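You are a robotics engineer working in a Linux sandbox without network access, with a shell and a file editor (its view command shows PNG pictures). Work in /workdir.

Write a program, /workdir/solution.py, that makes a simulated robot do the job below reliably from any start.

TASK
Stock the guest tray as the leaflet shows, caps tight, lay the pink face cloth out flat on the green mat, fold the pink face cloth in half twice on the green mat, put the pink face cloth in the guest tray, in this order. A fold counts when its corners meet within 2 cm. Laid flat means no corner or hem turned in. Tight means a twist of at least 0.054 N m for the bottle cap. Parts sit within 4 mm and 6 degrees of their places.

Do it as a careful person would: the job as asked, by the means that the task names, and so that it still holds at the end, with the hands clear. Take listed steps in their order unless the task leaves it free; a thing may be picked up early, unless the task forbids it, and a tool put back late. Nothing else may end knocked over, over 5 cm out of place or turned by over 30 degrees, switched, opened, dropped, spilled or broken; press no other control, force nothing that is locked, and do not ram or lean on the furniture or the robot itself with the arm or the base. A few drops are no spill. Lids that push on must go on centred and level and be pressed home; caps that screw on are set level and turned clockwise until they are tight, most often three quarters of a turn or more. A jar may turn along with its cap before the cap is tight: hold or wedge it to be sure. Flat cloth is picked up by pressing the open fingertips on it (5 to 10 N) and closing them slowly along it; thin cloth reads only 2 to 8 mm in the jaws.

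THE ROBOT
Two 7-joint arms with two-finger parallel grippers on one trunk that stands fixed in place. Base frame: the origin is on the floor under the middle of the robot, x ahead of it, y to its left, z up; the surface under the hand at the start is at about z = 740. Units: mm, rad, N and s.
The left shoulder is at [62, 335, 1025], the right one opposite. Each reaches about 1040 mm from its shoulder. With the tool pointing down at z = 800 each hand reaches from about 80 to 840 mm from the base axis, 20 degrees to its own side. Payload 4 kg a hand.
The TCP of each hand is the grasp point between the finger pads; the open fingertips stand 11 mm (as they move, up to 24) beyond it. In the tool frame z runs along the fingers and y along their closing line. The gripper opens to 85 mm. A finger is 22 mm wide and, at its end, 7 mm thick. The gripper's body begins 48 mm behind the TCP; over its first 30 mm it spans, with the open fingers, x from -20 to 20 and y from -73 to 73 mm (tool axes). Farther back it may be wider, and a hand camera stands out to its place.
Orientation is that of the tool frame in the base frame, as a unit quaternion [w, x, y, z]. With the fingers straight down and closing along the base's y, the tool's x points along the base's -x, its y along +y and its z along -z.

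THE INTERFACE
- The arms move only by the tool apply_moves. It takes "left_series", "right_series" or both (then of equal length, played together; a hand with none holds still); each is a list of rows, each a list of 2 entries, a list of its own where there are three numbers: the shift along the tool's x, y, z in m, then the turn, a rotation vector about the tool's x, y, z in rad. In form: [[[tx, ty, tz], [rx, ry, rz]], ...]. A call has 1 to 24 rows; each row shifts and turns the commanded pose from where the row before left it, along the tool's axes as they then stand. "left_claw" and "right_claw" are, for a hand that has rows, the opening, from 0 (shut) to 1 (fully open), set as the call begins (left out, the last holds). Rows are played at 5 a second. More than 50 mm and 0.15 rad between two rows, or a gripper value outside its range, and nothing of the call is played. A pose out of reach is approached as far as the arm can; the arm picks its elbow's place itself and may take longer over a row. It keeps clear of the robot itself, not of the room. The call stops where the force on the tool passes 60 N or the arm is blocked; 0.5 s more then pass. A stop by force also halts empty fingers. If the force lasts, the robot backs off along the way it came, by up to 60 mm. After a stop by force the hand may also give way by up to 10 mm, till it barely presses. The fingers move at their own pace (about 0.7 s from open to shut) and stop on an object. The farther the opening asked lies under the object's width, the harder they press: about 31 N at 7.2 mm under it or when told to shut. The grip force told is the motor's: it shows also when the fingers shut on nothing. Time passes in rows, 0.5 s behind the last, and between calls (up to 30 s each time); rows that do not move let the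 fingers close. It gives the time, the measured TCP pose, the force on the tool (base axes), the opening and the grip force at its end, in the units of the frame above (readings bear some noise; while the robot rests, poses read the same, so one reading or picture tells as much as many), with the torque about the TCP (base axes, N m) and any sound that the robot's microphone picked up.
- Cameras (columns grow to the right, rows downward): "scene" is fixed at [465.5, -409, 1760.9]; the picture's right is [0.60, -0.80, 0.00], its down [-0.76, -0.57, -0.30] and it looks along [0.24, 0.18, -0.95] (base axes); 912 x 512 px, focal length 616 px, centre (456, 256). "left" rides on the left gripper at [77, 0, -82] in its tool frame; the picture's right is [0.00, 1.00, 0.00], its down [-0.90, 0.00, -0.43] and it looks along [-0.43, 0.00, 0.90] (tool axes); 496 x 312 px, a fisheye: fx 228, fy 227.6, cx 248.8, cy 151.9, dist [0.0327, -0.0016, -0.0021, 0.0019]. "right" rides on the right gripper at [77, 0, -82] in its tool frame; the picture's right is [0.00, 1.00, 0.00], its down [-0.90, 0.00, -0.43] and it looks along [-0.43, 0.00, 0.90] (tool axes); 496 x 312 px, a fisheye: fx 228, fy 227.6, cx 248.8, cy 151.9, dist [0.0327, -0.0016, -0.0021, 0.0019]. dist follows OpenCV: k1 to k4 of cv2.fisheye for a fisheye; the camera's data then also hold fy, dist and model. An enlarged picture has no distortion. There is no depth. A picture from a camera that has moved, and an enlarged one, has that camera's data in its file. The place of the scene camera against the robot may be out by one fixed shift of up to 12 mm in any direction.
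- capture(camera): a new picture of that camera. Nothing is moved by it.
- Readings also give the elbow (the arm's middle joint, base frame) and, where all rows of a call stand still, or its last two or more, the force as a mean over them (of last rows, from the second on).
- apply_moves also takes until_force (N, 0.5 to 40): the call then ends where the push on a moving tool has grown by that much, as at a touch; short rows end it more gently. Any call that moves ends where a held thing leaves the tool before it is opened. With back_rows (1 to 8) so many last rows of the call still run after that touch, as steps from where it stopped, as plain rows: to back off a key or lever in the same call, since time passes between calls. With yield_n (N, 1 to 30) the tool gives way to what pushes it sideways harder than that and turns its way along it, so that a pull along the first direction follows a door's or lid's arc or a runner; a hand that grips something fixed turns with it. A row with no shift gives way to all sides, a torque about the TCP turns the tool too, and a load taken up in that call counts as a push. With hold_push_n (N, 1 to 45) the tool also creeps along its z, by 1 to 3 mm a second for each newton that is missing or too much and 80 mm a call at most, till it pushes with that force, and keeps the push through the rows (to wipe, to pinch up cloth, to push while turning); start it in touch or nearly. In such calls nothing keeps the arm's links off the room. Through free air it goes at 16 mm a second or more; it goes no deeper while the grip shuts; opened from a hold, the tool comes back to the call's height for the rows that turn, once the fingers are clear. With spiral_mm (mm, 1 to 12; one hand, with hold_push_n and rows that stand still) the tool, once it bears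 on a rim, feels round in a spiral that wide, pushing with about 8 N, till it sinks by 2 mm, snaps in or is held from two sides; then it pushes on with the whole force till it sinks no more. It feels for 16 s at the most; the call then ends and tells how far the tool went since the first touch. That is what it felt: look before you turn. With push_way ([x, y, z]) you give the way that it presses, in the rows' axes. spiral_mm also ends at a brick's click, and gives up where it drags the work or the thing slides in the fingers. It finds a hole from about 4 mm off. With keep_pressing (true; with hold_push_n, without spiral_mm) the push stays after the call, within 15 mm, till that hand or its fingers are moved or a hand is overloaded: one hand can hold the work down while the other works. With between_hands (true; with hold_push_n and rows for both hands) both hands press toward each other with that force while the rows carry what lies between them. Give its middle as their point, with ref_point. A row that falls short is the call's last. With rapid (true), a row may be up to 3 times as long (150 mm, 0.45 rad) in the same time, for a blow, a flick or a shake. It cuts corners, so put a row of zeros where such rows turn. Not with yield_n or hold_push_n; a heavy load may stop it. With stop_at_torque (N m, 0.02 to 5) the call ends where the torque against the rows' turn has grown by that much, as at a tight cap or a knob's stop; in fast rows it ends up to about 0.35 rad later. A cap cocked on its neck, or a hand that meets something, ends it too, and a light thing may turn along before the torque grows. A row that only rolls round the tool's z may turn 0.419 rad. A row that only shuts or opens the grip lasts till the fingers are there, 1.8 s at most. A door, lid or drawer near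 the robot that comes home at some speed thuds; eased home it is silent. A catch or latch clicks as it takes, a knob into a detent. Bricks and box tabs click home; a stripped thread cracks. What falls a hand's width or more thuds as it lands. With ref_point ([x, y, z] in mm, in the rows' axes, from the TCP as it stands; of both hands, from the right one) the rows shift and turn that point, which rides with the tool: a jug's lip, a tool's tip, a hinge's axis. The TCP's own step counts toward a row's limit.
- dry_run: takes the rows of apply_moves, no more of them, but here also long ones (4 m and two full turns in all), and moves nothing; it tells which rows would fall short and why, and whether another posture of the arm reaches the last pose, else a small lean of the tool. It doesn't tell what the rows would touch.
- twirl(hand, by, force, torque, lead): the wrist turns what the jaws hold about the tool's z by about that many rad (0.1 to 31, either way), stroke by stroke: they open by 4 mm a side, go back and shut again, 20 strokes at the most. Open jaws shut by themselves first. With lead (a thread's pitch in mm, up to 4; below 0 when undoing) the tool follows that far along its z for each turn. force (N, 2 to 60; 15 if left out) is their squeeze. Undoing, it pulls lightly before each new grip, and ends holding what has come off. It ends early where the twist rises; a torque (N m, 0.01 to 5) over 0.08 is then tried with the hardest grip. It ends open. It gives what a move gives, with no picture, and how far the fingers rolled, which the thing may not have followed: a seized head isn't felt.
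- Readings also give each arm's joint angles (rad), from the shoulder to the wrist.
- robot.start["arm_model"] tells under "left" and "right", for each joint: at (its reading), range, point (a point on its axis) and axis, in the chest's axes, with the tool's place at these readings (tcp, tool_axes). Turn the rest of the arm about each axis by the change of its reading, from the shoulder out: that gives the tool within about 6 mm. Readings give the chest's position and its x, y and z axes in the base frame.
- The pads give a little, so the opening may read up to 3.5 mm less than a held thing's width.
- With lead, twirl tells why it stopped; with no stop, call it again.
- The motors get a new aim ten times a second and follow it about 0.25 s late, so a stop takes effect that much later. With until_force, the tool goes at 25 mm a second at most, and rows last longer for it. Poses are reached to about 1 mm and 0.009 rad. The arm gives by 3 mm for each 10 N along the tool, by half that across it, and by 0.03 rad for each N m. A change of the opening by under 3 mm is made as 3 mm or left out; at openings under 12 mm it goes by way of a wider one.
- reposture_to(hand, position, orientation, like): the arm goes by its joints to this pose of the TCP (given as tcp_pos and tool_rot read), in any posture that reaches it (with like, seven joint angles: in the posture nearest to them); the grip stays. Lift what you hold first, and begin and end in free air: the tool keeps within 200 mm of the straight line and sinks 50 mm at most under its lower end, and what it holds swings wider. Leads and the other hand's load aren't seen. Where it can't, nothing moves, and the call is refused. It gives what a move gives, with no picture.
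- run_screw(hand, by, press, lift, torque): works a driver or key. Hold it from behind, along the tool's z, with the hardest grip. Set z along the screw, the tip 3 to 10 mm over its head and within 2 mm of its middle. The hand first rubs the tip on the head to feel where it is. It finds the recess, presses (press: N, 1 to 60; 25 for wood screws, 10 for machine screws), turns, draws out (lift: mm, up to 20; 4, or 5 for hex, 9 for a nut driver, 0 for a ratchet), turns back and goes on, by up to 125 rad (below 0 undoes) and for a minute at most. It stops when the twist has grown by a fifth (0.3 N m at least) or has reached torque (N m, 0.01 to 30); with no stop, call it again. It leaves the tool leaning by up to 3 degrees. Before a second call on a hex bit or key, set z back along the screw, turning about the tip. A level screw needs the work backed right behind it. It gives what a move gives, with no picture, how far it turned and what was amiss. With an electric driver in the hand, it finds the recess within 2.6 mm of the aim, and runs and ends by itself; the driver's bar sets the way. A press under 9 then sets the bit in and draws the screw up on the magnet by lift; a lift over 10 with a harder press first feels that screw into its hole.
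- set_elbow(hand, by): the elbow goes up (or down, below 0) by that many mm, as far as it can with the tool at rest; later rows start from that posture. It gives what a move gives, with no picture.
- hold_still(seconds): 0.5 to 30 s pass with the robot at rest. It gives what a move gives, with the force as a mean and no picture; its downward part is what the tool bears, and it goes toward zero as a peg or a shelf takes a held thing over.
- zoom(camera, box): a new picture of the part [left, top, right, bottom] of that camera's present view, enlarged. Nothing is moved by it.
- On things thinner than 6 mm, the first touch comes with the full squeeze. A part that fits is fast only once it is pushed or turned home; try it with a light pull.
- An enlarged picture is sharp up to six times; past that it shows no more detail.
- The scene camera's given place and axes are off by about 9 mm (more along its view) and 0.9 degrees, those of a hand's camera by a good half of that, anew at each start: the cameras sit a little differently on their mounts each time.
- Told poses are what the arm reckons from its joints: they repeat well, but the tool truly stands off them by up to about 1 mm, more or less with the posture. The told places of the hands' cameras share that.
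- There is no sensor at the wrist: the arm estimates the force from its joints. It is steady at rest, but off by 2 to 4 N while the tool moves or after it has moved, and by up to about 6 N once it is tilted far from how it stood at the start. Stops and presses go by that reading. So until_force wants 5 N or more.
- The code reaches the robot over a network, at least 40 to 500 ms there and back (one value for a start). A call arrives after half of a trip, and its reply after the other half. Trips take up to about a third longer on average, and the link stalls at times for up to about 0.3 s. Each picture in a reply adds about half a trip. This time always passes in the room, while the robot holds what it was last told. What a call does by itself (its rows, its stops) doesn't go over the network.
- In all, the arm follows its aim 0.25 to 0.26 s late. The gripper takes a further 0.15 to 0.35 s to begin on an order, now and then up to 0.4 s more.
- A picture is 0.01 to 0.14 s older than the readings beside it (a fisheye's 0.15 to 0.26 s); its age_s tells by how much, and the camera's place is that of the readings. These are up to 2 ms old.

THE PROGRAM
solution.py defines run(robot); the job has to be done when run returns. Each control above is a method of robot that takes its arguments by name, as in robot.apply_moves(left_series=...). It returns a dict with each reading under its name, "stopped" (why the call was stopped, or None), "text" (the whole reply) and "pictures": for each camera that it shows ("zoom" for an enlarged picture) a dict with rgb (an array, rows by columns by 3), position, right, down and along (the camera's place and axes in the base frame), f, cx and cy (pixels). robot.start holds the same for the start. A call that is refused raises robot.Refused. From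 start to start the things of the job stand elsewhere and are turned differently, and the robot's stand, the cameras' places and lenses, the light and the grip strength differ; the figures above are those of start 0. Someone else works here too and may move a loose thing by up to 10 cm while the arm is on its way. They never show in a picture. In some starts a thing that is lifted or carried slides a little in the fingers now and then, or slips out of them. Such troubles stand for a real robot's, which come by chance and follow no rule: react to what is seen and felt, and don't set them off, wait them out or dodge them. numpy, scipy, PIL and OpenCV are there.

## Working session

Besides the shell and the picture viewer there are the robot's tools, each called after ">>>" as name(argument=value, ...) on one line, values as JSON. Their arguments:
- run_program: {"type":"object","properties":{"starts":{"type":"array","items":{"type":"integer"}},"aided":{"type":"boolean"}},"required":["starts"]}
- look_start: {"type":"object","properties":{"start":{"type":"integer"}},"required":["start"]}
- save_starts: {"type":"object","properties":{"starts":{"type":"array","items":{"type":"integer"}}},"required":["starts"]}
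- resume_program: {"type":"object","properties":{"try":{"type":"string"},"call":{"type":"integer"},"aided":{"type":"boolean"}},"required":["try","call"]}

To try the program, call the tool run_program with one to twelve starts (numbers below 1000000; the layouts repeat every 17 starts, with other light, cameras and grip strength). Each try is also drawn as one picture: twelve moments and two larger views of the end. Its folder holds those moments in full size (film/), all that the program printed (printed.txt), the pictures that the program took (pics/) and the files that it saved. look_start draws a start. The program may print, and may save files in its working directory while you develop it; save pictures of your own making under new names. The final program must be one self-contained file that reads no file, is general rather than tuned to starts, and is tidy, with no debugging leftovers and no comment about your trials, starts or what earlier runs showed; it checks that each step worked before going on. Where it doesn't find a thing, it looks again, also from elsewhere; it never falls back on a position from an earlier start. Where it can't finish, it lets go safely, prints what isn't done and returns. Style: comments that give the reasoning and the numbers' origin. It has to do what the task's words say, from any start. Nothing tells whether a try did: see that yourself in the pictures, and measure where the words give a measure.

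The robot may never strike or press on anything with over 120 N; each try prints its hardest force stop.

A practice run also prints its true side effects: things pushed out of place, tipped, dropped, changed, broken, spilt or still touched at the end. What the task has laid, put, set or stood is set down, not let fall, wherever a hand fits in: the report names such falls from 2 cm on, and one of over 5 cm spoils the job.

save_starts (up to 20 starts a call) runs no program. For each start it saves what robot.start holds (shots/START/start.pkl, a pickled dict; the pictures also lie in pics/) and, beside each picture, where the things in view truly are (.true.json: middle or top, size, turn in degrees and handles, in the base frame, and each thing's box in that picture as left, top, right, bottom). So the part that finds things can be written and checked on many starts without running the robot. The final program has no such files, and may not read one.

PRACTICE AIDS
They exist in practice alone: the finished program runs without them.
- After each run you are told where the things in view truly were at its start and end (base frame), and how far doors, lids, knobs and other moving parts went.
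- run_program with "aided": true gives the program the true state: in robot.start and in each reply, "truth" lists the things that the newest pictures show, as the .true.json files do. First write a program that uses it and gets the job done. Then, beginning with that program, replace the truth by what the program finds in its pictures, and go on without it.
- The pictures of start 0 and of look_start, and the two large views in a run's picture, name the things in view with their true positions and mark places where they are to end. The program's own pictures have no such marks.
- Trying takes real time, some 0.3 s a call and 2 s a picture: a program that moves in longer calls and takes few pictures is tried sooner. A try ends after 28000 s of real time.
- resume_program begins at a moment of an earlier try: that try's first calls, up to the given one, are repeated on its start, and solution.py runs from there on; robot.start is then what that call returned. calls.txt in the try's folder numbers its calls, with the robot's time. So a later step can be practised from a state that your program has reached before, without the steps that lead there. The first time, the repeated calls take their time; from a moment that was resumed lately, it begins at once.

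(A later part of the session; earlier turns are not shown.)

```bash
cd /workdir; cat dev/m1_motion.py
```

```text
import cv2
import numpy as np
from scipy import ndimage
from scipy.optimize import least_squares
from scipy.spatial.transform import Rotation

# Lengths are in mm and angles in degrees, all in the base frame.

# ---------------------------------------------------------------- geometry

HANDS = ('left', 'right')
TABLE = 740.0       # the counter's height, as the task gives it; contacts are felt, not assumed
SHOULDER = {'left': np.array([60.0, 330.0, 1025.0]), 'right': np.array([60.0, -330.0, 1025.0])}
TIP = 24.0          # the shut fingertips stand this far beyond the TCP
WRIST = 309.5       # wrist centre behind the TCP, from arm_model
REACH = (290.0, 718.0)  # shoulder to wrist; the links allow 244 to 735, the ends are kept spare


def unit(v):
    return np.asarray(v, float) / (np.linalg.norm(v) + 1e-12)


def way(angle):
    return np.array([np.cos(np.radians(angle)), np.sin(np.radians(angle))])


def heading(v):
    return float(np.degrees(np.arctan2(v[1], v[0])))


def wrap(angle, period=360.0):
    return (angle + period / 2) % period - period / 2


def perp(v):
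    """The vector turned a quarter turn anticlockwise."""
    return np.array([-v[1], v[0]])


def spin(angle):
    return np.column_stack([way(angle), perp(way(angle))])


def dist(a, b):
    return float(np.linalg.norm(np.asarray(a, float) - b))


def pose(xy, z, yaw, lean=(0.0, 0.0)):
    """A hand's pose as six numbers that can be blended linearly.

    xy and z place the shut fingertips. yaw is the heading of the camera's side of the hand; it
    is never wrapped, so a blend cannot cross the wrist's end stop, which lies where the camera
    points back along the arm. lean tips the fingers from straight down toward its direction.
    """
    return np.array([xy[0], xy[1], z, yaw, lean[0], lean[1]], float)


def shifted(p, xy=(0.0, 0.0), z=0.0):
    return p + np.array([xy[0], xy[1], z, 0.0, 0.0, 0.0])


def axes(p):
    lean = Rotation.from_rotvec(np.radians([p[5], -p[4], 0.0])).as_matrix()
    c, s = way(p[3])
    return lean @ np.array([[c, s, 0.0], [s, -c, 0.0], [0.0, 0.0, -1.0]])


def tcp(p):
    return p[:3] - TIP * axes(p)[:, 2]


def pose_of(position, matrix, near_yaw):
    z = matrix[:, 2]
    lean = unit(z[:2]) * np.degrees(np.arctan2(np.hypot(z[0], z[1]), -z[2]))
    upright = Rotation.from_rotvec(np.radians([-lean[1], lean[0], 0.0])).as_matrix() @ matrix
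    tip = position + TIP * z
    return pose(tip, tip[2], near_yaw + wrap(heading(upright[:, 0]) - near_yaw), lean)


def tip_rise(opening):
    """How far the tips draw back as the jaws open: they swing on 57 mm links, 13 mm in all."""
    return 56.9 - np.sqrt(57.15 ** 2 - (opening / 2 - 5.2) ** 2)


def touching(p, opening):
    """The pose moved so that the lowest edges of the open fingertips are where its point was."""
    x, _, z = axes(p).T
    return p + np.append(z * tip_rise(opening) + x * 11 * np.clip(x[2] / 0.1, -1, 1), np.zeros(3))


def hand_balls(p, opening):
    """Balls (centres, radii) that wrap the hand, measured from pictures of it."""
    half = opening / 2
    balls = [(0, 0, -75, 30), (84, 0, -98, 22), (55, 0, -115, 15),      # palm, camera, its stalk
             (-40, 0, -92, 22), (-40, 0, -118, 22), (0, 0, -310, 55)]   # box on the back, wrist
    balls += [(0, 0, z, 41) for z in range(-115, -290, -40)]
    for side in (-1, 1):
        balls += [(0, side * (half + 3), 10 - tip_rise(opening), 12),
                  (0, side * (half + 8), -15 - tip_rise(opening), 16),
                  (0, side * (30 + 0.5 * half), -52, 25), (0, side * 42, -82, 25),
                  (57, side * 24, -152, 28)]                            # sensor head
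    balls = np.array(balls, float)
    return tcp(p) + balls[:, :3] @ axes(p).T, balls[:, 3]


def hand_gap(a, b, opening=40.0):
    (ca, ra), (cb, rb) = hand_balls(a, opening), hand_balls(b, opening)
    return float((np.linalg.norm(ca[:, None] - cb, axis=2) - ra[:, None] - rb).min())


def arm_heading(hand, p):
    return heading(p[:2] - SHOULDER[hand][:2])


def wrist(p):
    return p[:3] - (TIP + WRIST) * axes(p)[:, 2]


def stretch(hand, p):
    return dist(wrist(p), SHOULDER[hand])


def arm_gap(left, right):
    """How far, seen from above, either wrist keeps from the line of the other arm."""
    gaps = []
    for own, other, shoulder in ((left, right, SHOULDER['right']), (right, left, SHOULDER['left'])):
        arm, point = (wrist(other) - shoulder)[:2], (wrist(own) - shoulder)[:2]
        gaps.append(dist(point, arm * np.clip(point @ arm / (arm @ arm), 0, 1)))
    return min(gaps)


def reachable(hand, p):
    return (REACH[0] <= stretch(hand, p) <= REACH[1]
            and abs(p[3] - arm_heading(hand, p)) <= 150)    # the wrist's stop is at 175


def leaned(hand, p):
    """The pose, leaning outward along the arm just as much as its reach asks."""
    p = p.copy()
    for _ in range(70):
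        if stretch(hand, p) <= REACH[1]:
            break
        p[4:] += way(arm_heading(hand, p))
    return p


# ---------------------------------------------------------------- moving

class Trouble(Exception):
    """A step cannot be done; the text tells which."""


class Arms:
    """Plays absolute poses as the relative rows that apply_moves takes."""

    ROW_TIME, ROW_SHIFT, ROW_TURN, ROWS = 0.2, 48.0, 0.145, 24   # just inside the limits

    def __init__(self, robot):
        self.robot = robot
        self.now = robot.start
        self.aim = {h: pose((0, 0), 0, self.wrist_yaw(h)) for h in HANDS}
        self.aim = {h: self.measured(h) for h in HANDS}
        self.adrift = set()     # hands whose commanded pose is only roughly known after a contact
        self.wall = (way(-90), 590.0)   # normal and offset; taken to be close until it is seen
        self.topped = None      # where the right elbow was when it was last raised

    def wrist_yaw(self, hand):
        """The yaw to within a fraction of a turn, from the last joint, to fix its winding."""
        last = np.degrees(self.now[hand + '_joint angles'][6])
        return arm_heading(hand, self.now[hand + '_tcp_pos']) + (last if hand == 'right' else -last)

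    def measured(self, hand):
        w, x, y, z = self.now[hand + '_tool_rot']
        return pose_of(np.array(self.now[hand + '_tcp_pos'], float),
                       Rotation.from_quat([x, y, z, w]).as_matrix(), self.aim[hand][3])

    def width(self, hand):
        return self.now[hand + '_gripper_width']

    def force(self, hand):
        return np.array(self.now.get(hand + '_mean force', self.now[hand + '_force']), float)

    def call(self, name, **args):
        self.now = getattr(self.robot, name)(**args)
        trace(self, name, args)  #DEV
        return self.now

    def resync(self, hand):
        self.aim[hand] = self.measured(hand)

    def mind_elbow(self, goal):
        """Raises the right elbow if the next move might take it to the wall, of which the arm knows nothing.

        The elbow is 72 thick. It drifts to the right by 0.8 for each degree of an anticlockwise
        roll, and follows the hand by about half.
        """
        normal, offset = self.wall
        step, elbow = goal - self.aim['right'], self.now['right_elbow']
        drift = 0.9 * max(step[3], 0) + 0.6 * max(normal @ step[:2], 0) + 0.15 * np.linalg.norm(step[:3]) + dist(step[4:], 0)
        if offset - normal @ elbow[:2] < 100 + drift and (self.topped is None or dist(elbow, self.topped) > 25):
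            self.topped = self.call('set_elbow', hand='right', by=150)['right_elbow']

    def play(self, tracks, opening=None, **options):
        """Plays lists of poses, one a row. Returns why the motion ended early, or None."""
        count = len(next(iter(tracks.values())))
        calls = -(-count // self.ROWS)
        if 'right' in tracks:
            yaws = [self.aim['right'][3]] + [p[3] for p in tracks['right']]
            calls = max(calls, int(np.ceil(np.maximum(np.diff(yaws), 0).sum() / 95)))
        for part in np.array_split(np.arange(count), calls):
            args = dict(options)
            if 'right' in tracks and not options:
                self.mind_elbow(tracks['right'][part[-1]])
            for hand, track in tracks.items():
                rows, last = [], self.aim[hand]
                for p in (track[i] for i in part):
                    turn = Rotation.from_matrix(axes(last).T @ axes(p)).as_rotvec()
                    shift = axes(last).T @ (tcp(p) - tcp(last)) / 1000
                    rows.append([shift.tolist(), turn.tolist()])
                    last = p
                args[hand + '_series'] = rows
                if opening is not None:
                    args[hand + '_claw'] = min(1.0, opening / 85.0)
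            reply = self.call('apply_moves', **args)
            short = any(dist(self.measured(h)[:4], track[part[-1]][:4]) > 5 for h, track in tracks.items())
            cut = reply['stopped'] or ('out of reach' if short and 'out of reach' in reply['text'] else None)
            for hand, track in tracks.items():
                self.aim[hand] = track[part[-1]].copy()
                pushed = bool(cut) or 'hold_push_n' in options or 'yield_n' in options
                moved = dist(track[0][:3], track[part[-1]][:3]) > 5
                if pushed or (hand in self.adrift and moved):
                    self.resync(hand)
                    (self.adrift.add if pushed else self.adrift.discard)(hand)
            if cut:
                return cut
        return None

    def glide(self, paths, speed=220.0, opening=None, **options):
        """Moves hands together through their waypoints, easing in and out."""
        knots = {h: np.vstack([self.aim[h], np.atleast_2d(path)]) for h, path in paths.items()}
        legs = np.full(len(next(iter(knots.values()))) - 1, 1e-6)       # rows for each leg
        for k in knots.values():
            for i, (a, b) in enumerate(zip(k[:-1], k[1:])):
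                turn = np.radians(np.hypot(b[3] - a[3], dist(a[4:], b[4:])))
                shift = dist(a[:3], b[:3])
                legs[i] = max(legs[i], shift / (speed * self.ROW_TIME), turn / self.ROW_TURN,
                              (shift + TIP * turn) / self.ROW_SHIFT)
        marks = np.concatenate([[0.0], np.cumsum(legs)])
        count = int(np.ceil(marks[-1])) + (2 if marks[-1] > 1 else 0)
        while True:
            pace = np.minimum(1.0, np.minimum(np.arange(count) + 1, count - np.arange(count)) / 2.5)
            at = np.cumsum(pace) / pace.sum() * marks[-1]
            tracks = {h: np.column_stack([np.interp(at, marks, k[:, i]) for i in range(6)])
                      for h, k in knots.items()}
            if all(self.fits(self.aim[h], track) for h, track in tracks.items()):
                return self.play(tracks, opening, **options)
            count += 1

    def fits(self, last, track):
        for p in track:
            turn = Rotation.from_matrix(axes(last).T @ axes(p)).magnitude()
            if turn > self.ROW_TURN + 0.003 or dist(tcp(p), tcp(last)) > self.ROW_SHIFT + 1:
                return False
            last = p
        return True

    def go(self, hand, path, speed=220.0, opening=None, **options):
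        return self.glide({hand: path}, speed, opening, **options)

    def stay(self, hands, rows=1, opening=None, **options):
        """Rows without motion: for the fingers, a press, or a steady force reading."""
        return self.play({h: [self.aim[h]] * rows for h in hands}, opening, **options)

    def screw(self, hand, by, press):
        """Turns a hand clockwise about its own axis under a steady press.

        Rows of more than about 8 degrees would be made up by swinging the elbow.
        """
        count = int(np.ceil(by / 8.0))
        for part in np.array_split(np.arange(count), -(-count // self.ROWS)):
            rows = [[[0, 0, 0], [0, 0, np.radians(by) / count]]] * len(part)
            reply = self.call('apply_moves', **{hand + '_series': rows}, hold_push_n=press, keep_pressing=True)
            self.aim[hand][3] -= by * len(part) / count / (2 if reply['stopped'] else 1)
            self.resync(hand)
            if reply['stopped']:
                break
```

```bash
cd /workdir; cat dev/m3_room.py
```

```text
# ---------------------------------------------------------------- the room

MAT = (360.0, 330.0)    # its depth and width, measured in pictures
HALF = 138.5            # half the side of the flat cloth's outline, measured in pictures


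class Room:
    """What stands round the work, and how far a hand keeps from it."""

    def __init__(self):
        self.wall = None        # (normal into the side wall, offset)
        self.brink = None       # the same for the counter's near edge
        self.leaflet = None     # (normal into it, offset, how far its foot reaches to the right)
        self.mat = None         # four (normal, offset): far, left, near and right side
        self.bed = None         # where the flat cloth's middle is to lie
        self.tray = None
        self.heap = None        # the cloth's outline
        self.standing = []      # (xy, radius, top) of the tray's parts

    def read_counter(self, view):
        """Finds the side wall and the near edge as the borders of the counter's wood."""
        plan = Plan(view, self.tray.middle, 420.0, TABLE, 3.0)
        beyond = self.tray.outside(plan.grid)
        plain = plan.lit & (np.abs(plan.rosy) < 0.13)
        wood = np.percentile(plan.warm[plain & (beyond > 15) & (beyond < 80)], 65)
        # Walls and floor are some 0.3 less warm than the wood.
        counter = plan.tidy(plain & (cv2.blur(plan.warm, (3, 3)) > wood - 0.13), 15)
        labels = ndimage.label(counter)[0]
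        points = plan.grid[labels == np.bincount(labels[counter]).argmax()]
        self.wall, self.brink = border(points, -90, 15), border(points, 180, 15)
        draw(plan, 'counter', [[n * o + perp(n) * k for k in (-1500, 1500)] for n, o in (self.wall, self.brink)] + [self.tray.corners()])  #DEV

    def read_mat(self, views, around):
        """Finds the mat's sides, and the leaflet's foot in the second view. Tells whether that worked."""
        plans = [Plan(view, around, 380.0, TABLE, 2.0) for view in views]
        plan = plans[1]
        patches = plan.outlines(np.any([p.tidy(p.green(), 15) for p in plans], 0), 30000)
        if not patches:
            return False
        # The leaflet may cover the far side and the tray the right one, so the size gives those.
        left = border(patches[0], 90, 30)
        turn = heading(left[0])
        near, far = border(patches[0], turn + 90, 0), border(patches[0], turn - 90, 0)
        if not 315 < near[1] + far[1] < MAT[0] + 20:
            return False
        self.mat = [(-near[0], MAT[0] - near[1]), left, near, (-left[0], MAT[1] - left[1])]
        middle = self.mat_middle()
        ahead, aside = np.moveaxis((plan.grid - middle) @ spin(turn - 90), -1, 0)
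        green = plan.green()
        # Paper is 0.3 less warm than wood and 0.1 warmer than the mat, without its green.
        white = plan.tidy(plan.lit & ~green & (plan.rosy > -0.13) & (plan.rosy < 0.13)
                          & (plan.warm < np.median(plan.warm[green]) + 0.26)
                          & (plan.grey > 1.2 * np.median(plan.grey[green])) & (ahead > 60), 7)
        labels = ndimage.label(white)[0]
        before = white & (np.abs(aside) < 200) & (ahead < 330)
        self.leaflet = None
        if before.sum() > 500:
            sheet = labels == np.bincount(labels[before]).argmax()
            normal, offset = border(plan.grid[sheet & before], turn + 90, 30)
            foot = plan.grid[sheet & (plan.grid @ normal > offset - 10)]
            self.leaflet = (-normal, -offset, np.max(foot @ perp(normal)))
        draw(plan, 'mat', [[n * o + perp(n) * k for k in (-1500, 1500)] for n, o in self.mat] + ([[self.leaflet[0] * self.leaflet[1] - perp(self.leaflet[0]) * (self.leaflet[2] - k) for k in (0, 400)]] if self.leaflet else []))  #DEV
        return True

    def mat_middle(self):
        return sum(normal * offset for normal, offset in self.mat) / 2

    def find_bed(self):
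        """Where the flat cloth's middle is to lie: on the mat, away from the tray and the leaflet."""
        ahead, left = self.mat[0][0], self.mat[1][0]
        for forward in range(18, -40, -3):
            middle = self.mat_middle() + forward * ahead + 3 * left
            hem = middle + (HALF + 5) * ahead + np.linspace(-HALF, HALF, 9)[:, None] * left
            if self.gaps(at_level(hem, TABLE), np.zeros(9), [p for p, _, _ in self.standing]).min() > 14:
                break
        return middle

    def gaps(self, centres, radii, but=()):
        """The free room round each ball; parts that stand at the places in but are left out."""
        free = np.full(len(radii), 500.0)
        xy, z = centres[:, :2], centres[:, 2]
        if self.wall:
            free = np.minimum(free, self.wall[1] - xy @ self.wall[0])
        if self.leaflet:
            # A panel 300 long that leans back by 28 degrees; 24 is on the safe side.
            normal, offset, end = self.leaflet
            side = np.column_stack([xy @ normal - offset, z - TABLE])
            up = np.clip(side @ way(66), 0, 300)
            over = np.maximum(-xy @ perp(normal) - end, 0)
            behind = (side @ way(-24) > 0) & (over == 0) & (z < TABLE + 280)
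            away = np.hypot(np.linalg.norm(side - up[:, None] * way(66), axis=1), over)
            free = np.minimum(free, np.where(behind, -away, away))
        for place, radius, top in self.standing:
            if all(dist(place, spot) > 12 for spot in but):
                beside = np.linalg.norm(xy - place, axis=1) - radius
                free = np.minimum(free, np.hypot(np.maximum(beside, 0), np.maximum(z - top, 0)))
        return free - radii

    def hand_gaps(self, p, opening, but=()):
        centres, radii = hand_balls(p, opening)
        free = self.gaps(centres, radii, but)
        # The fingers may go down to the counter; the rest of the hand stays over the tray's rim.
        return np.where(radii > 20, np.minimum(free, centres[:, 2] - radii - RIM), free)

    def rim_gaps(self, p, opening):
        """The free room between each ball of a hand and the tray's rim or its block of wells."""
        centres, radii = hand_balls(p, opening)
        beyond = self.tray.outside(centres[:, :2])
        within = np.minimum(-5 - beyond, self.tray.local(centres[:, :2])[:, 0] + 55)
        return np.hypot(np.maximum(np.maximum(beyond, within), 0), np.maximum(centres[:, 2] - RIM, 0)) - radii

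    def clearance(self, p, opening=40.0, but=()):
        return float(self.hand_gaps(p, opening, but).min())


class Worker:
    """The robot at the counter: looks about and moves its hands clear of the room."""

    OVER = TABLE + 125      # fingertips travel above the capped bottles, which end near 83

    def __init__(self, robot):
        self.arms = Arms(robot)
        self.eyes = Eyes(self.arms)
        self.room = Room()

    def route(self, hand, goal, opening, but=()):
        """Waypoints to the goal: up, across and down, by way of the open middle if need be."""
        here = self.arms.aim[hand]
        if dist(here[:2], goal[:2]) < 15 and abs(here[3] - goal[3]) < 10:
            return [goal]
        first, last = (leaned(hand, shifted(p, z=max(0.0, self.OVER - p[2]))) for p in (here, goal))
        side = SHOULDER[hand][1] * 0.8 + (self.room.tray.middle[1] + 400 if hand == 'right' else 0) / 2
        hub = [pose((470.0, side), self.OVER + 60, p[3]) for p in (here, goal)]
        other = self.arms.aim['left' if hand == 'right' else 'right']
        choices = []
        for way_round in ([], [(hub[0] + hub[1]) / 2], hub):
            knots = [first, *way_round, last]
            least = min(min(self.room.clearance(p, opening, but), hand_gap(p, other, opening) - 10)
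                        for a, b in zip(knots[:-1], knots[1:]) for p in np.linspace(a, b, 12)[1:-1])
            choices.append((min(least, 15.0), -len(way_round), knots + [goal]))
            if least >= 15:
                break
        return max(choices, key=lambda c: c[:2])[2]

    def travel(self, hand, goal, opening=None, speed=260.0, but=()):
        wide = max(self.arms.width(hand), opening or 0.0)
        for _ in range(4):
            cut = self.arms.go(hand, self.route(hand, goal, wide, but), speed, opening)
            if not cut or dist(self.arms.measured(hand)[:3], goal[:3]) < 8:
                return
            self.arms.call('set_elbow', hand=hand, by=150)
        raise Trouble(f'the {hand} hand did not get through ({cut})')

    def settle(self, hand, goal):
        """Takes out the last millimetre by which a move misses its aim."""
        for _ in range(3):
            self.arms.resync(hand)
            if dist(self.arms.aim[hand][:3], goal[:3]) < 0.35:
                break
            self.arms.play({hand: [goal, goal]})

    def park(self, hand):
        """Takes a hand to its own side, out of the other's way and out of its pictures."""
        xy = (330.0, 290.0) if hand == 'left' else (330.0, self.room.mat_middle()[1] - 270)
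        self.travel(hand, pose(xy, TABLE + 230, arm_heading(hand, xy)))

    def unwind(self):
        """Brings the right shoulder out of its mirrored posture, in which it cannot reach far right."""
        arms = self.arms
        if arms.now['right_joint angles'][1] < 0:
            p = pose((450.0, -350.0), TABLE + 290, 0.0)
            arms.go('right', shifted(arms.aim['right'], z=max(p[2] - arms.aim['right'][2], 0)))
            x, y, z, w = Rotation.from_matrix(axes(p)).as_quat()
            try:    # the angles are those of the usual posture at this pose
                arms.call('reposture_to', hand='right', position=tcp(p).tolist(), orientation=[w, x, y, z],
                          like=[0.5, 0.3, 0.6, 1.6, -0.2, 1.3, 0.0])
            except arms.robot.Refused:
                return
            arms.aim['right'] = p
            arms.resync('right')

    def stance(self, wishes, opening, swivel=None):
        """Leans the hands from the wished poses as far as reach and room ask.

        Returns the poses and how many mm they still lack. For a pinch both fingertips must touch:
        then the hands lean only across their closing lines, and may swivel by about this much.
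        """
        def posed(x):
            poses = {}
            for (hand, p), (first, second) in zip(wishes.items(), x.reshape(-1, 2)):
                if swivel:
                    lean = spin(second) @ p[4:] + first * way(p[3] + second)
                    poses[hand] = touching(pose(p, p[2], p[3] + second, lean), opening)
                else:
                    poses[hand] = pose(p, p[2], p[3], p[4:] + (first, second))
            return poses

        def lacks(poses):
            parts = []
            if len(poses) == 2:
                left, right = poses['left'], poses['right']
                parts.append([32 - hand_gap(left, right, opening), 170 - arm_gap(left, right)])
            for hand, p in poses.items():
                parts += [[stretch(hand, p) - REACH[1], REACH[0] - stretch(hand, p), dist(p[4:], 0) - 42,
                           abs(p[3] - arm_heading(hand, p)) - 150],
                          10 - self.room.hand_gaps(p, opening), -self.room.rim_gaps(p, opening)]
            return np.maximum(np.concatenate(parts), 0)

        weights = np.tile([0.1, 3 / swivel if swivel else 0.1], len(wishes))
        fit = least_squares(lambda x: np.append(lacks(posed(x)), weights * x), np.zeros(len(weights)),
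                            x_scale=10.0, ftol=1e-2, max_nfev=25)
        return posed(fit.x), float(lacks(posed(fit.x)).max())

    def yaws(self, hand, xy, line, period=180.0):
        """The yaws along this line that the wrist can take here, the easiest first."""
        ahead = arm_heading(hand, xy)
        options = [ahead + wrap(line - ahead, period) + k * period for k in range(-12, 13)]
        return sorted((y for y in options if abs(y - ahead) <= 150), key=lambda y: abs(y - ahead))

    def look_down(self, xy, half, height, lean=14.0, yaw=0.0):
        """A picture by the right hand from as nearly straight above as it can get, enlarged to this radius.

        The camera looks 25.5 degrees inward of the fingers, and its view is free from 13 degrees
        below that axis to 38 above; a lean of 14 puts the point in the middle of the free part.
        """
        for back in range(0, 400, 25):
            spot = xy - back * unit(xy - (300.0, -150.0))
            p = vantage(spot, height, yaw, lean + np.degrees(np.arctan2((xy - spot) @ way(yaw), height)))
            if reachable('right', p) and self.room.clearance(p, 85.0) > 20:
                break
        self.travel('right', p, opening=85)
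        self.arms.stay(['right'])       # pictures are a quarter second older than the readings
        return self.eyes.close_up('right', xy, half, TABLE) if half else self.eyes.capture('right')

    def over_tray(self, yaw, height, half=170.0, aside=(0.0, 0.0)):
        """An enlarged picture of the tray; with the hand upright the camera sees below its tips."""
        xy = self.room.tray.middle + aside
        p = pose(xy, TABLE + height, yaw)
        p[:2] -= self.room.wall[0] * max(0.0, 25 - self.room.clearance(p, 85.0))
        self.travel('right', p, opening=85)
        self.arms.stay(['right'])
        return self.eyes.close_up('right', xy, half, RIM)

    def survey(self):
        """Finds the tray, the wall, the mat and the leaflet, and calibrates the right camera."""
        work = np.array([520.0, -300.0])    # the middle of what the right hand reaches
        self.arms.stay(HANDS, opening=85)
        views = [self.eyes.capture('right')]
        for spot in (None, (450.0, -300.0), (450.0, -100.0), (600.0, -250.0)):
            if spot:
                self.arms.go('right', leaned('right', pose(spot, TABLE + 330, self.arms.aim['right'][3])))
                views.append(self.eyes.capture('right'))
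            self.room.tray, score = find_tray(views[-1], work)
            if score > 0.5:
                self.room.read_counter(views[-1])
                self.arms.wall = self.room.wall
                self.park('left')
                self.unwind()
                if self.calibrate():
                    break
        else:
            raise Trouble('the tray is not to be seen')
        self.over_tray(arm_heading('right', self.room.tray.middle), 300)
        views = [self.eyes.capture('right')]
        self.room.read_counter(views[0])
        self.arms.wall = self.room.wall
        for spot in ((620.0, -140.0), (520.0, -100.0), (620.0, -280.0)):
            views.append(self.look_down(np.array(spot), None, 470.0, 36.0, arm_heading('right', spot)))
            if self.room.read_mat(views, np.array([620.0, -140.0])):
                self.room.bed = self.room.find_bed()
                plan = Plan(views[1], self.room.mat_middle() - (0, 150), 450.0, TABLE + 5, 2.0)
                self.room.heap = next(iter(plan.outlines(plan.pink(), 3000)), None)
                return
        raise Trouble('the green mat is not to be seen')

    def calibrate(self):
        """Fixes the camera's mount from the parts' top discs and the wells, seen from four sides.

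        An error of the mount turns with the hand and the things do not, which tells them apart.
        """
        room, ahead = self.room, arm_heading('right', self.room.tray.middle)
        views = [self.over_tray(ahead + turn, height)
                 for turn, height in ((-150, 220), (-75, 160), (15, 220), (105, 160))]
        sightings, marks = [], []       # (view, mark, pixel) and each mark's (x, y, level)
        for i, view in enumerate(views):
            for kind in PARTS:
                level = FLOOR + PARTS[kind][1]
                for xy in find_parts(view, kind, room.tray.middle, 170.0):
                    known = [k for k, m in enumerate(marks) if m[2] == level and dist(m[:2], xy) < 30]
                    if not known:
                        marks.append([*xy, level])
                    sightings.append((i, known[0] if known else len(marks) - 1, view.pixel([*xy, level])))
        levels = np.array(marks)[:, 2] if marks else []

        def misses(x):
            cameras = [View(view.picture, x[:6]) for view in views]
            spots = x[6:].reshape(-1, 2)
            # The mount is within about 6 mm and half a degree; sightings are good to 0.25 mm.
            return np.concatenate([cameras[i].ground(pixel, levels[k]) - spots[k] for i, k, pixel in sightings]
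                                  + [x[:3] / 24, x[3:6] / 2])

        if len(sightings) < 9:
            return False
        fit = least_squares(misses, np.append(np.zeros(6), np.array(marks)[:, :2]), loss='soft_l1', f_scale=0.3)
        fit = least_squares(misses, fit.x, loss='cauchy', f_scale=0.3)
        self.eyes.fix['right'] = fit.x[:6]
        log('fix', np.round(fit.x[:6] * 10), len(sightings), float(np.median(np.abs(fit.fun))))  #DEV
        return any(self.place_tray(View(view.picture, fit.x[:6]), True) for view in views[::-1])

    def place_tray(self, view, by_wells=False):
        """Brings the tray's pose up to date from a close picture. Tells whether that worked."""
        old = self.room.tray
        tray, agree = fit_rim(view, old)
        if agree < 0.6:
            tray, score = find_tray(view, old.middle, 260.0)
            if score < 0.45:
                return False
            tray, agree = fit_rim(view, Tray(tray.middle, old.yaw + wrap(tray.yaw - old.yaw, 180)))
            if agree < 0.5:
                return False
        if by_wells:
            # The wells tell which end is which.
            ends = [Tray(tray.middle, tray.yaw + turn) for turn in (0, 180)]
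            counts = [sum(find_circle(view, end.well(kind), BLOCK, WELLS[kind][1], 4.0) is not None
                          for kind in WELLS) for end in ends]
            if max(counts) < 2 or counts[0] == counts[1]:
                return False
            tray = ends[int(np.argmax(counts))]
        self.room.tray = tray
        log('tray', tray.middle, tray.yaw, agree, [(t['centre'], t['yaw']) for t in TRUTH.get('guest tray', [])])  #DEV
        return True
```

```bash
cd /workdir; cat dev/m4_stock.py
```

```text
# ---------------------------------------------------------------- stocking the tray

BOTTLES = ('lotion', 'shampoo')     # the lotion stands in the shampoo's way to its well
# How far above a part's foot the shut fingertips go: clear of the tray's rim at the wells,
# and on a cap clear of the bottle's shoulder.
GRIP_AT = {'shampoo': 27.0, 'lotion': 27.0, 'soap': 12.0, 'cap': 4.0}
CAP_ON = FLOOR + 64.5               # the foot of a cap that rests on its neck, as felt


class Stocker(Worker):
    """Everything that the right hand does at the tray."""

    def __init__(self, robot):
        super().__init__(robot)
        self.done = 0           # how many of the task's steps are behind us
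        self.seated, self.capped = set(), set()
        self.loose = {}         # kind: [(xy, level of its foot)]
        self.tray_home = None   # where the tray stood before it was first moved

    def overview(self, turn=0.0, height=180.0):
        """Brings the tray and its loose parts up to date."""
        room = self.room
        for _ in range(5):
            old = room.tray
            view = self.over_tray(arm_heading('right', old.middle) + turn, height, height - 10)
            if not self.place_tray(view):
                turn = wrap(turn + 50, 200)
                self.over_tray(arm_heading('right', old.middle) + turn, 300)
                tray, score = find_tray(self.eyes.capture('right'), old.middle)
                if score > 0.45:
                    room.tray = Tray(tray.middle, old.yaw + wrap(tray.yaw - old.yaw, 180))
            elif dist(old.middle, room.tray.middle) < 25:
                break
        else:
            raise Trouble('the tray is no longer to be seen')
        tray = room.tray
        room.standing = [(tray.well(kind), PARTS[kind][0] / 2, CAP_ON + 17 if kind in self.capped
                          else FLOOR + PARTS[kind][1]) for kind in self.seated]
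        for kind, (width, tall, _) in PARTS.items():
            self.loose[kind] = []
            for xy in [] if kind in self.seated else find_parts(view, kind, tray.middle, height - 10):
                foot = FLOOR if tray.outside(xy) < 0 else TABLE
                xy = view.lifted(xy, FLOOR + tall, foot + tall)
                if all(dist(xy, other) > radius + 8 for other, radius, _ in room.standing):
                    self.loose[kind].append((xy, foot))
                    room.standing.append((xy, width / 2, foot + tall))
        log({k: [tray.local(p).round().tolist() for p, _ in v] for k, v in self.loose.items() if v})  #DEV

    def locate(self, kind):
        """A loose part of this kind, sought from ever higher and from other sides."""
        for turn, height in ((0, 180), (90, 200), (-90, 270), (45, 330)):
            self.overview(turn, height)
            if self.loose[kind]:
                return self.loose[kind][0]
        return None

    # ---- moving the tray

    def nearest_stand(self, fits):
        """The pose nearest to the tray's own that fits and that it can slide to, or None."""
        room, now = self.room, self.room.tray
        heap = room.heap[::5] if room.heap is not None else np.zeros((1, 2))
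        pile = min(20.0, now.outside(heap).min())
        wall = min(6.0, room.wall[1] - (now.corners() @ room.wall[0]).max())
        brink = min(12.0, room.brink[1] - (now.corners() @ room.brink[0]).max())

        def free(tray):
            corners = tray.corners()
            return ((corners @ room.wall[0]).max() <= room.wall[1] - wall + 0.5
                    and (corners @ room.brink[0]).max() <= room.brink[1] - brink + 0.5
                    and tray.outside(heap).min() >= pile - 0.5)

        shifts = np.arange(-240.0, 241, 10)
        moves = [(x, y, turn) for x in shifts for y in shifts for turn in range(-24, 25, 8)]
        for x, y, turn in sorted(moves, key=lambda m: np.hypot(m[0], m[1]) + 1.5 * abs(m[2])):
            way_there = [Tray(now.middle + share * np.array([x, y]), now.yaw + share * turn)
                         for share in (1.0, 0.7, 0.35)]
            if free(way_there[0]) and fits(way_there[0]) and all(map(free, way_there[1:])):
                return way_there[0]
        return None

    def fits_stocking(self, tray, spare=0.0):
        """The wrist must turn right round over both bottles; the camera stands out by 106."""
        normal, offset = self.room.wall
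        wells = [tray.well(kind) for kind in WELLS]
        return (all(offset - xy @ normal > 118 + spare for xy in wells[:2])
                and offset - wells[2] @ normal > 80 + spare
                and all(295 + spare < dist(xy, SHOULDER['right'][:2]) < 680 for xy in wells))

    def fits_folding(self, tray, spare=0.0):
        """The tray must keep off the flat cloth, and its bottles off the hands that fold it."""
        bed = self.room.bed
        frame = spin(heading(self.room.mat[0][0]))

        def off_cloth(points):
            off = (points - bed) @ frame
            return np.linalg.norm(off - np.clip(off, (-HALF - 55, -HALF), HALF), axis=1).min()

        corners = tray.corners()
        rim = np.vstack(np.linspace(corners, np.roll(corners, 1, 0), 14))
        return (off_cloth(rim) > 22 + spare
                and off_cloth(np.array([tray.well(kind) for kind in BOTTLES])) > 85 + spare)

    def make_room(self, fits):
        """Slides the tray as little as will make it fit."""
        for _ in range(3):
            if fits(self.room.tray):
                return
            goal = self.nearest_stand(lambda tray: fits(tray, 8.0))
            if goal is None:
                break
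            self.tray_home = self.tray_home or self.room.tray
            self.slide_tray(goal)
        if not fits(self.room.tray, -12.0):
            raise Trouble('the tray could not be moved out of the way')

    def slide_tray(self, goal):
        """Pinches the rim where the hand has most room and draws the tray along."""
        arms, room, tray = self.arms, self.room, self.room.tray
        turn = wrap(goal.yaw - tray.yaw)
        log('slide', goal.middle - tray.middle, turn)  #DEV
        spots = [((x, side * (TRAY_HALF[1] - 2.5)), 0) for x in range(-30, 101, 13) for side in (-1, 1)]
        spots += [((TRAY_HALF[0] - 2.5, y), 90) for y in range(-60, 61, 15)]
        parts = [place for place, _, _ in room.standing]
        best = (-np.inf, None, None)
        for spot, along in spots:
            for yaw in self.yaws('right', tray.at(spot), tray.yaw + along):
                first, last = pose(tray.at(spot), FLOOR + 4, yaw), pose(goal.at(spot), FLOOR + 4, yaw + turn)
                if reachable('right', first) and reachable('right', last):
                    free = min(room.clearance(first, 24.0), room.clearance(last, 24.0, parts), 14.0)
                    # Drawn along a line through its middle, the tray twists least in the fingers.
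                    lever = abs(perp(unit(goal.middle - tray.middle)) @ (first[:2] - tray.middle))
                    best = max(best, (free - 0.03 * lever, first, last), key=lambda b: b[0])
        _, first, last = best
        if first is None:
            raise Trouble('there is no room to take hold of the tray')
        self.travel('right', shifted(first, z=30), opening=24)
        touched = arms.go('right', first, 25, until_force=8)
        if not touched:
            arms.stay(['right'], opening=0)
            if 2 < arms.width('right') < 10:        # the rim is 5 thick
                arms.go('right', last, 50)
            arms.stay(['right'], opening=24)
        arms.go('right', shifted(arms.aim['right'], z=self.OVER - FLOOR), 150)
        shift = dist(arms.aim['right'][:2], last[:2])
        room.tray = goal if shift < 5 else tray
        self.overview()

    def restore_tray(self):
        """Slides the tray back if it was moved, as far as the folded cloth leaves room."""
        for _ in range(2):
            home, tray = self.tray_home or self.room.tray, self.room.tray
            shift, turn = home.middle - 4 * self.room.wall[0] - tray.middle, wrap(home.yaw - tray.yaw)
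            stands = [Tray(tray.middle + share * shift, tray.yaw + share * turn) for share in np.linspace(1, 0, 11)]
            goal = next((stand for stand in stands if stand.outside(self.room.heap).min() > 35), tray)
            if dist(goal.middle, tray.middle) < 20 and abs(goal.yaw - tray.yaw) < 10:
                return
            self.slide_tray(goal)

    # ---- the parts

    def hover(self, xy, top, yaw, opening):
        """A close picture of the spot between the open fingers, from just over it."""
        self.travel('right', pose(xy - 25 * way(yaw), max(top + 25, CAP_ON + 25), yaw), opening=opening)
        self.arms.stay(['right'])
        return self.eyes.close_up('right', xy, 38.0, top)

    def sight(self, kind, xy, foot, yaw):
        width, tall, _ = PARTS[kind]
        view = self.hover(xy, foot + tall, yaw, width + 15)
        found = [p for p in find_parts(view, kind, xy, 34.0, foot + tall) if dist(p, xy) < 12]
        log(' sight', kind, found[0] - xy if found else None)  #DEV
        return found[0] if found else None

    def finger_room(self, p, opening):
        """The gap between the fingertips' corners and the tray's rim or its block of wells."""
        corners = [(x, side * (opening / 2 + y)) for x in (-11, 11) for y in (0, 7) for side in (-1, 1)]
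        points, tray = p[:2] + np.array(corners) @ spin(p[3]).T, self.room.tray
        if p[2] > RIM + 2:
            return 50.0
        if tray.outside(p[:2]) > 0:
            return tray.outside(points).min()
        return min(-5 - tray.outside(points).max(), tray.local(points)[:, 0].min() + 55)

    def grip_yaw(self, kind, xy, foot, goal):
        """A yaw with room both to take the part and to put it down unturned."""
        room, opening = self.room, PARTS[kind][0] + 15

        def merit(yaw):
            first, last = pose(xy, foot + GRIP_AT[kind], yaw), pose(goal, goal[2] + GRIP_AT[kind], yaw)
            if not (reachable('right', first) and reachable('right', last)):
                return -1000.0
            free = min(room.clearance(first, opening, [xy]), self.finger_room(first, opening),
                       room.clearance(last, opening - 6, [xy, goal[:2]]), 6.0)
            across = abs(wrap(yaw - room.tray.yaw - 90, 180))   # across the row of wells is best
            return free - 0.02 * across - 0.002 * abs(yaw - arm_heading('right', xy))

        return max(self.yaws('right', xy, room.tray.yaw + 90, 15.0), key=merit)

    def take(self, kind, xy, foot, yaw):
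        """Looks once more, then grips the part. Returns the hand's pose, or None."""
        arms, width = self.arms, PARTS[kind][0]
        xy = self.sight(kind, xy, foot, yaw)
        if xy is None:
            return None
        grip = pose(xy, foot + GRIP_AT[kind], yaw)
        level = foot + PARTS[kind][1] + 8
        arms.go('right', [pose(xy, arms.aim['right'][2] - 5, yaw), pose(xy, level, yaw)], 150)
        if not arms.go('right', grip, 25, until_force=8):
            self.settle('right', grip)
            arms.stay(['right'], opening=0)
            if self.holds(kind):
                return grip
        self.leave(width + 15)
        return None

    def holds(self, kind):
        return -4 < self.arms.width('right') - PARTS[kind][0] < 2

    def leave(self, opening):
        arms = self.arms
        arms.stay(['right'], opening=opening)
        arms.go('right', shifted(arms.aim['right'], z=max(CAP_ON + 30 - arms.aim['right'][2], 10)), 150)

    def carry(self, kind, first, last, rise):
        """Takes a part to this far over its place, as low as the way allows: it may slip."""
        room, radius, but = self.room, PARTS[kind][0] / 2, [first[:2], last[:2]]
        rim = 0 if room.tray.outside(first[:2]) < 0 else RIM + 6 + GRIP_AT[kind]
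        lowest = max(last[2] + rise, first[2] + 15, rim)
        for z in lowest + np.array([0, 6, 16, 30, 50, 80]):
            path = [shifted(p, z=z - p[2]) for p in (first, last)]
            line = np.linspace(*path, 25)
            load = room.gaps(line[:, :3] + (0, 0, radius - GRIP_AT[kind] - 6), np.full(25, radius), but)
            if load.min() > 1 and min(room.clearance(p, 2 * radius, but) for p in line) > 2:
                break
        over = shifted(last, z=rise)
        if self.arms.go('right', path + [over], 130):
            return False
        self.settle('right', over)
        return self.holds(kind)

    def lower(self, goal):
        """Lowers the part till it bears; feels for the way in if that is too early."""
        arms = self.arms
        arms.go('right', shifted(goal, z=-2.5), 10, until_force=6)
        if arms.measured('right')[2] > goal[2] + 3:
            arms.stay(['right'], 3, hold_push_n=8, spiral_mm=3)
        log(' lowered', arms.measured('right') - goal)  #DEV
        return arms.measured('right')[2] < goal[2] + 3

    def put_back(self, kind, first):
        """Stands a part down again where it was taken."""
        arms = self.arms
        arms.go('right', shifted(arms.aim['right'], z=10), 60)
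        if self.holds(kind) and self.carry(kind, arms.aim['right'].copy(), first, 15):
            arms.go('right', shifted(first, z=-2.5), 12, until_force=6)
        self.leave(PARTS[kind][0] + 15)

    def in_well(self, kind):
        well = self.room.tray.well(kind)
        for yaw in self.yaws('right', well, self.room.tray.yaw + 90, 90.0)[:2]:
            xy = self.sight(kind, well, FLOOR, yaw)
            if xy is not None and dist(xy, well) < 5:
                return xy
        return None

    def seat(self, kind):
        """Stands a bottle or the soap in its well."""
        room = self.room
        for _ in range(5):
            found = self.locate(kind)
            self.make_room(self.fits_stocking)
            if not found:
                break
            xy, foot = self.loose[kind][0] if self.loose[kind] else found
            well = room.tray.well(kind)
            if dist(xy, well) > 5:
                yaw = self.grip_yaw(kind, xy, foot, at_level(well, FLOOR))
                well = find_well(self.hover(well, BLOCK, yaw, PARTS[kind][0] + 15), well, WELLS[kind][1], 6.0)
                first = None if well is None else self.take(kind, xy, foot, yaw)
                if first is None:
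                    continue
                last = pose(well, FLOOR + GRIP_AT[kind], yaw)
                if not (self.carry(kind, first, last, 14) and self.lower(last)):
                    self.put_back(kind, first)
                    continue
                self.leave(PARTS[kind][0] + 8)
            if self.in_well(kind) is not None:
                self.seated.add(kind)
                return
        raise Trouble(f'the {kind} is not in its well')

    def cap(self, kind):
        """Sets a cap on the bottle and screws it tight."""
        for _ in range(4):
            found = self.locate('cap')
            self.make_room(self.fits_stocking)
            if not found:
                break
            xy, foot = self.loose['cap'][0] if self.loose['cap'] else found
            well = self.room.tray.well(kind)
            yaw = self.grip_yaw('cap', xy, foot, at_level(well, CAP_ON))
            neck = self.sight(kind, well, FLOOR, yaw)
            first = None if neck is None else self.take('cap', xy, foot, yaw)
            if first is None:
                continue
            last = pose(neck, CAP_ON + GRIP_AT['cap'], yaw)
            if not (self.carry('cap', first, last, 12) and self.lower(last)):
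                self.put_back('cap', first)
                continue
            self.arms.stay(['right'], opening=34)
            self.capped.add(kind)
            if self.tighten(kind, neck):
                return
            # A cap that did not go down has not caught the thread: it comes off for a new try.
            self.capped.discard(kind)
            held = self.take('cap', neck, CAP_ON, yaw)
            if held is not None:
                self.put_back('cap', first)
        raise Trouble(f'the cap of the {kind} is not on tight')

    def inspect(self, kind, xy):
        """Winds the wrist back over a capped bottle, looking from four sides.

        Returns the cap's place, the height of its top and the label's heading (or None), if it sees a cap.
        """
        arms, ahead = self.arms, arm_heading('right', xy)
        arms.go('right', [shifted(arms.aim['right'], z=20), pose(xy, CAP_ON + 28, arms.aim['right'][3])], 120)
        views = []
        for turn in (-130, -40, 50, 140):
            arms.go('right', pose(xy, CAP_ON + 28, ahead + turn))
            arms.stay(['right'])
            views.append(self.eyes.close_up('right', xy, 42.0, FLOOR + 50))
        level = CAP_ON + 15
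        seen = [(view, find_circle(view, xy, level, PARTS['cap'][2], 7.0)) for view in views]
        seen = [(view, spot) for view, spot in seen if spot is not None]
        if len(seen) < 2:
            return None
        cap = least_squares(lambda c: np.concatenate([view.lifted(spot, level, c[2]) - c[:2] for view, spot in seen]),
                            [*xy, level], loss='soft_l1', f_scale=0.3).x
        # The bottle's axis as each view has it cancels most of what is left of the camera's error.
        label = find_label([(view, view.lifted(spot, level, CAP_ON + 13)) for view, spot in seen], kind)
        log(' inspect', len(seen), cap - (*xy, 0), label, [(t['yaw'], t['centre'][2], t['tilt']) for k, v in TRUTH.items() if 'bottle' in k for t in v if dist(t['centre'][:2], xy) < 9])  #DEV
        return cap[:2], cap[2], label

    def tighten(self, kind, xy):
        """Screws the cap down under a press till it sinks no more and the bottle turns along.

        The press holds the bottle: its foot takes some 0.008 N m for each newton, so 11 N give
        0.09 N m, well over the 0.054 asked. The bottle is then turned on till its label faces as
        in the leaflet.
        """
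        arms, home, stroke = self.arms, self.room.tray.yaw - 90, 275.0
        state, tight = self.inspect(kind, xy), False
        rest = state and state[1]
        for count in range(7):
            if state is None:
                break
            xy, top, label = state
            owed = 0 if label is None else (label - home) % 360
            if (tight and not 3.5 < owed < 355) or (count == 3 and top > rest - 1.8):
                break
            grip = pose(xy, CAP_ON + 5.5 + top - rest, arms.aim['right'][3])
            arms.go('right', grip, 80)
            self.settle('right', grip)
            arms.stay(['right'], opening=0)
            # The cap slides through the fingers at about 0.7 times the grip force.
            press = 5.0 if tight else float(np.clip(0.58 * arms.now['right_grip_force'], 11, 16))
            arms.stay(['right'], 4, hold_push_n=press, keep_pressing=True)
            arms.screw('right', min(owed - 1, stroke) if tight else stroke, press)
            arms.stay(['right'], opening=34)
            state = self.inspect(kind, xy)
            # While the thread runs, a stroke takes the cap down by 2.3.
            tight = tight or (state is not None and top - 1.2 < state[1] < rest - 1.8)
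        return tight

    def stock(self):
        self.overview()
        self.make_room(self.fits_stocking)
        for kind in BOTTLES:
            self.seat(kind)
        for kind in BOTTLES:
            self.cap(kind)
        self.seat('soap')
```

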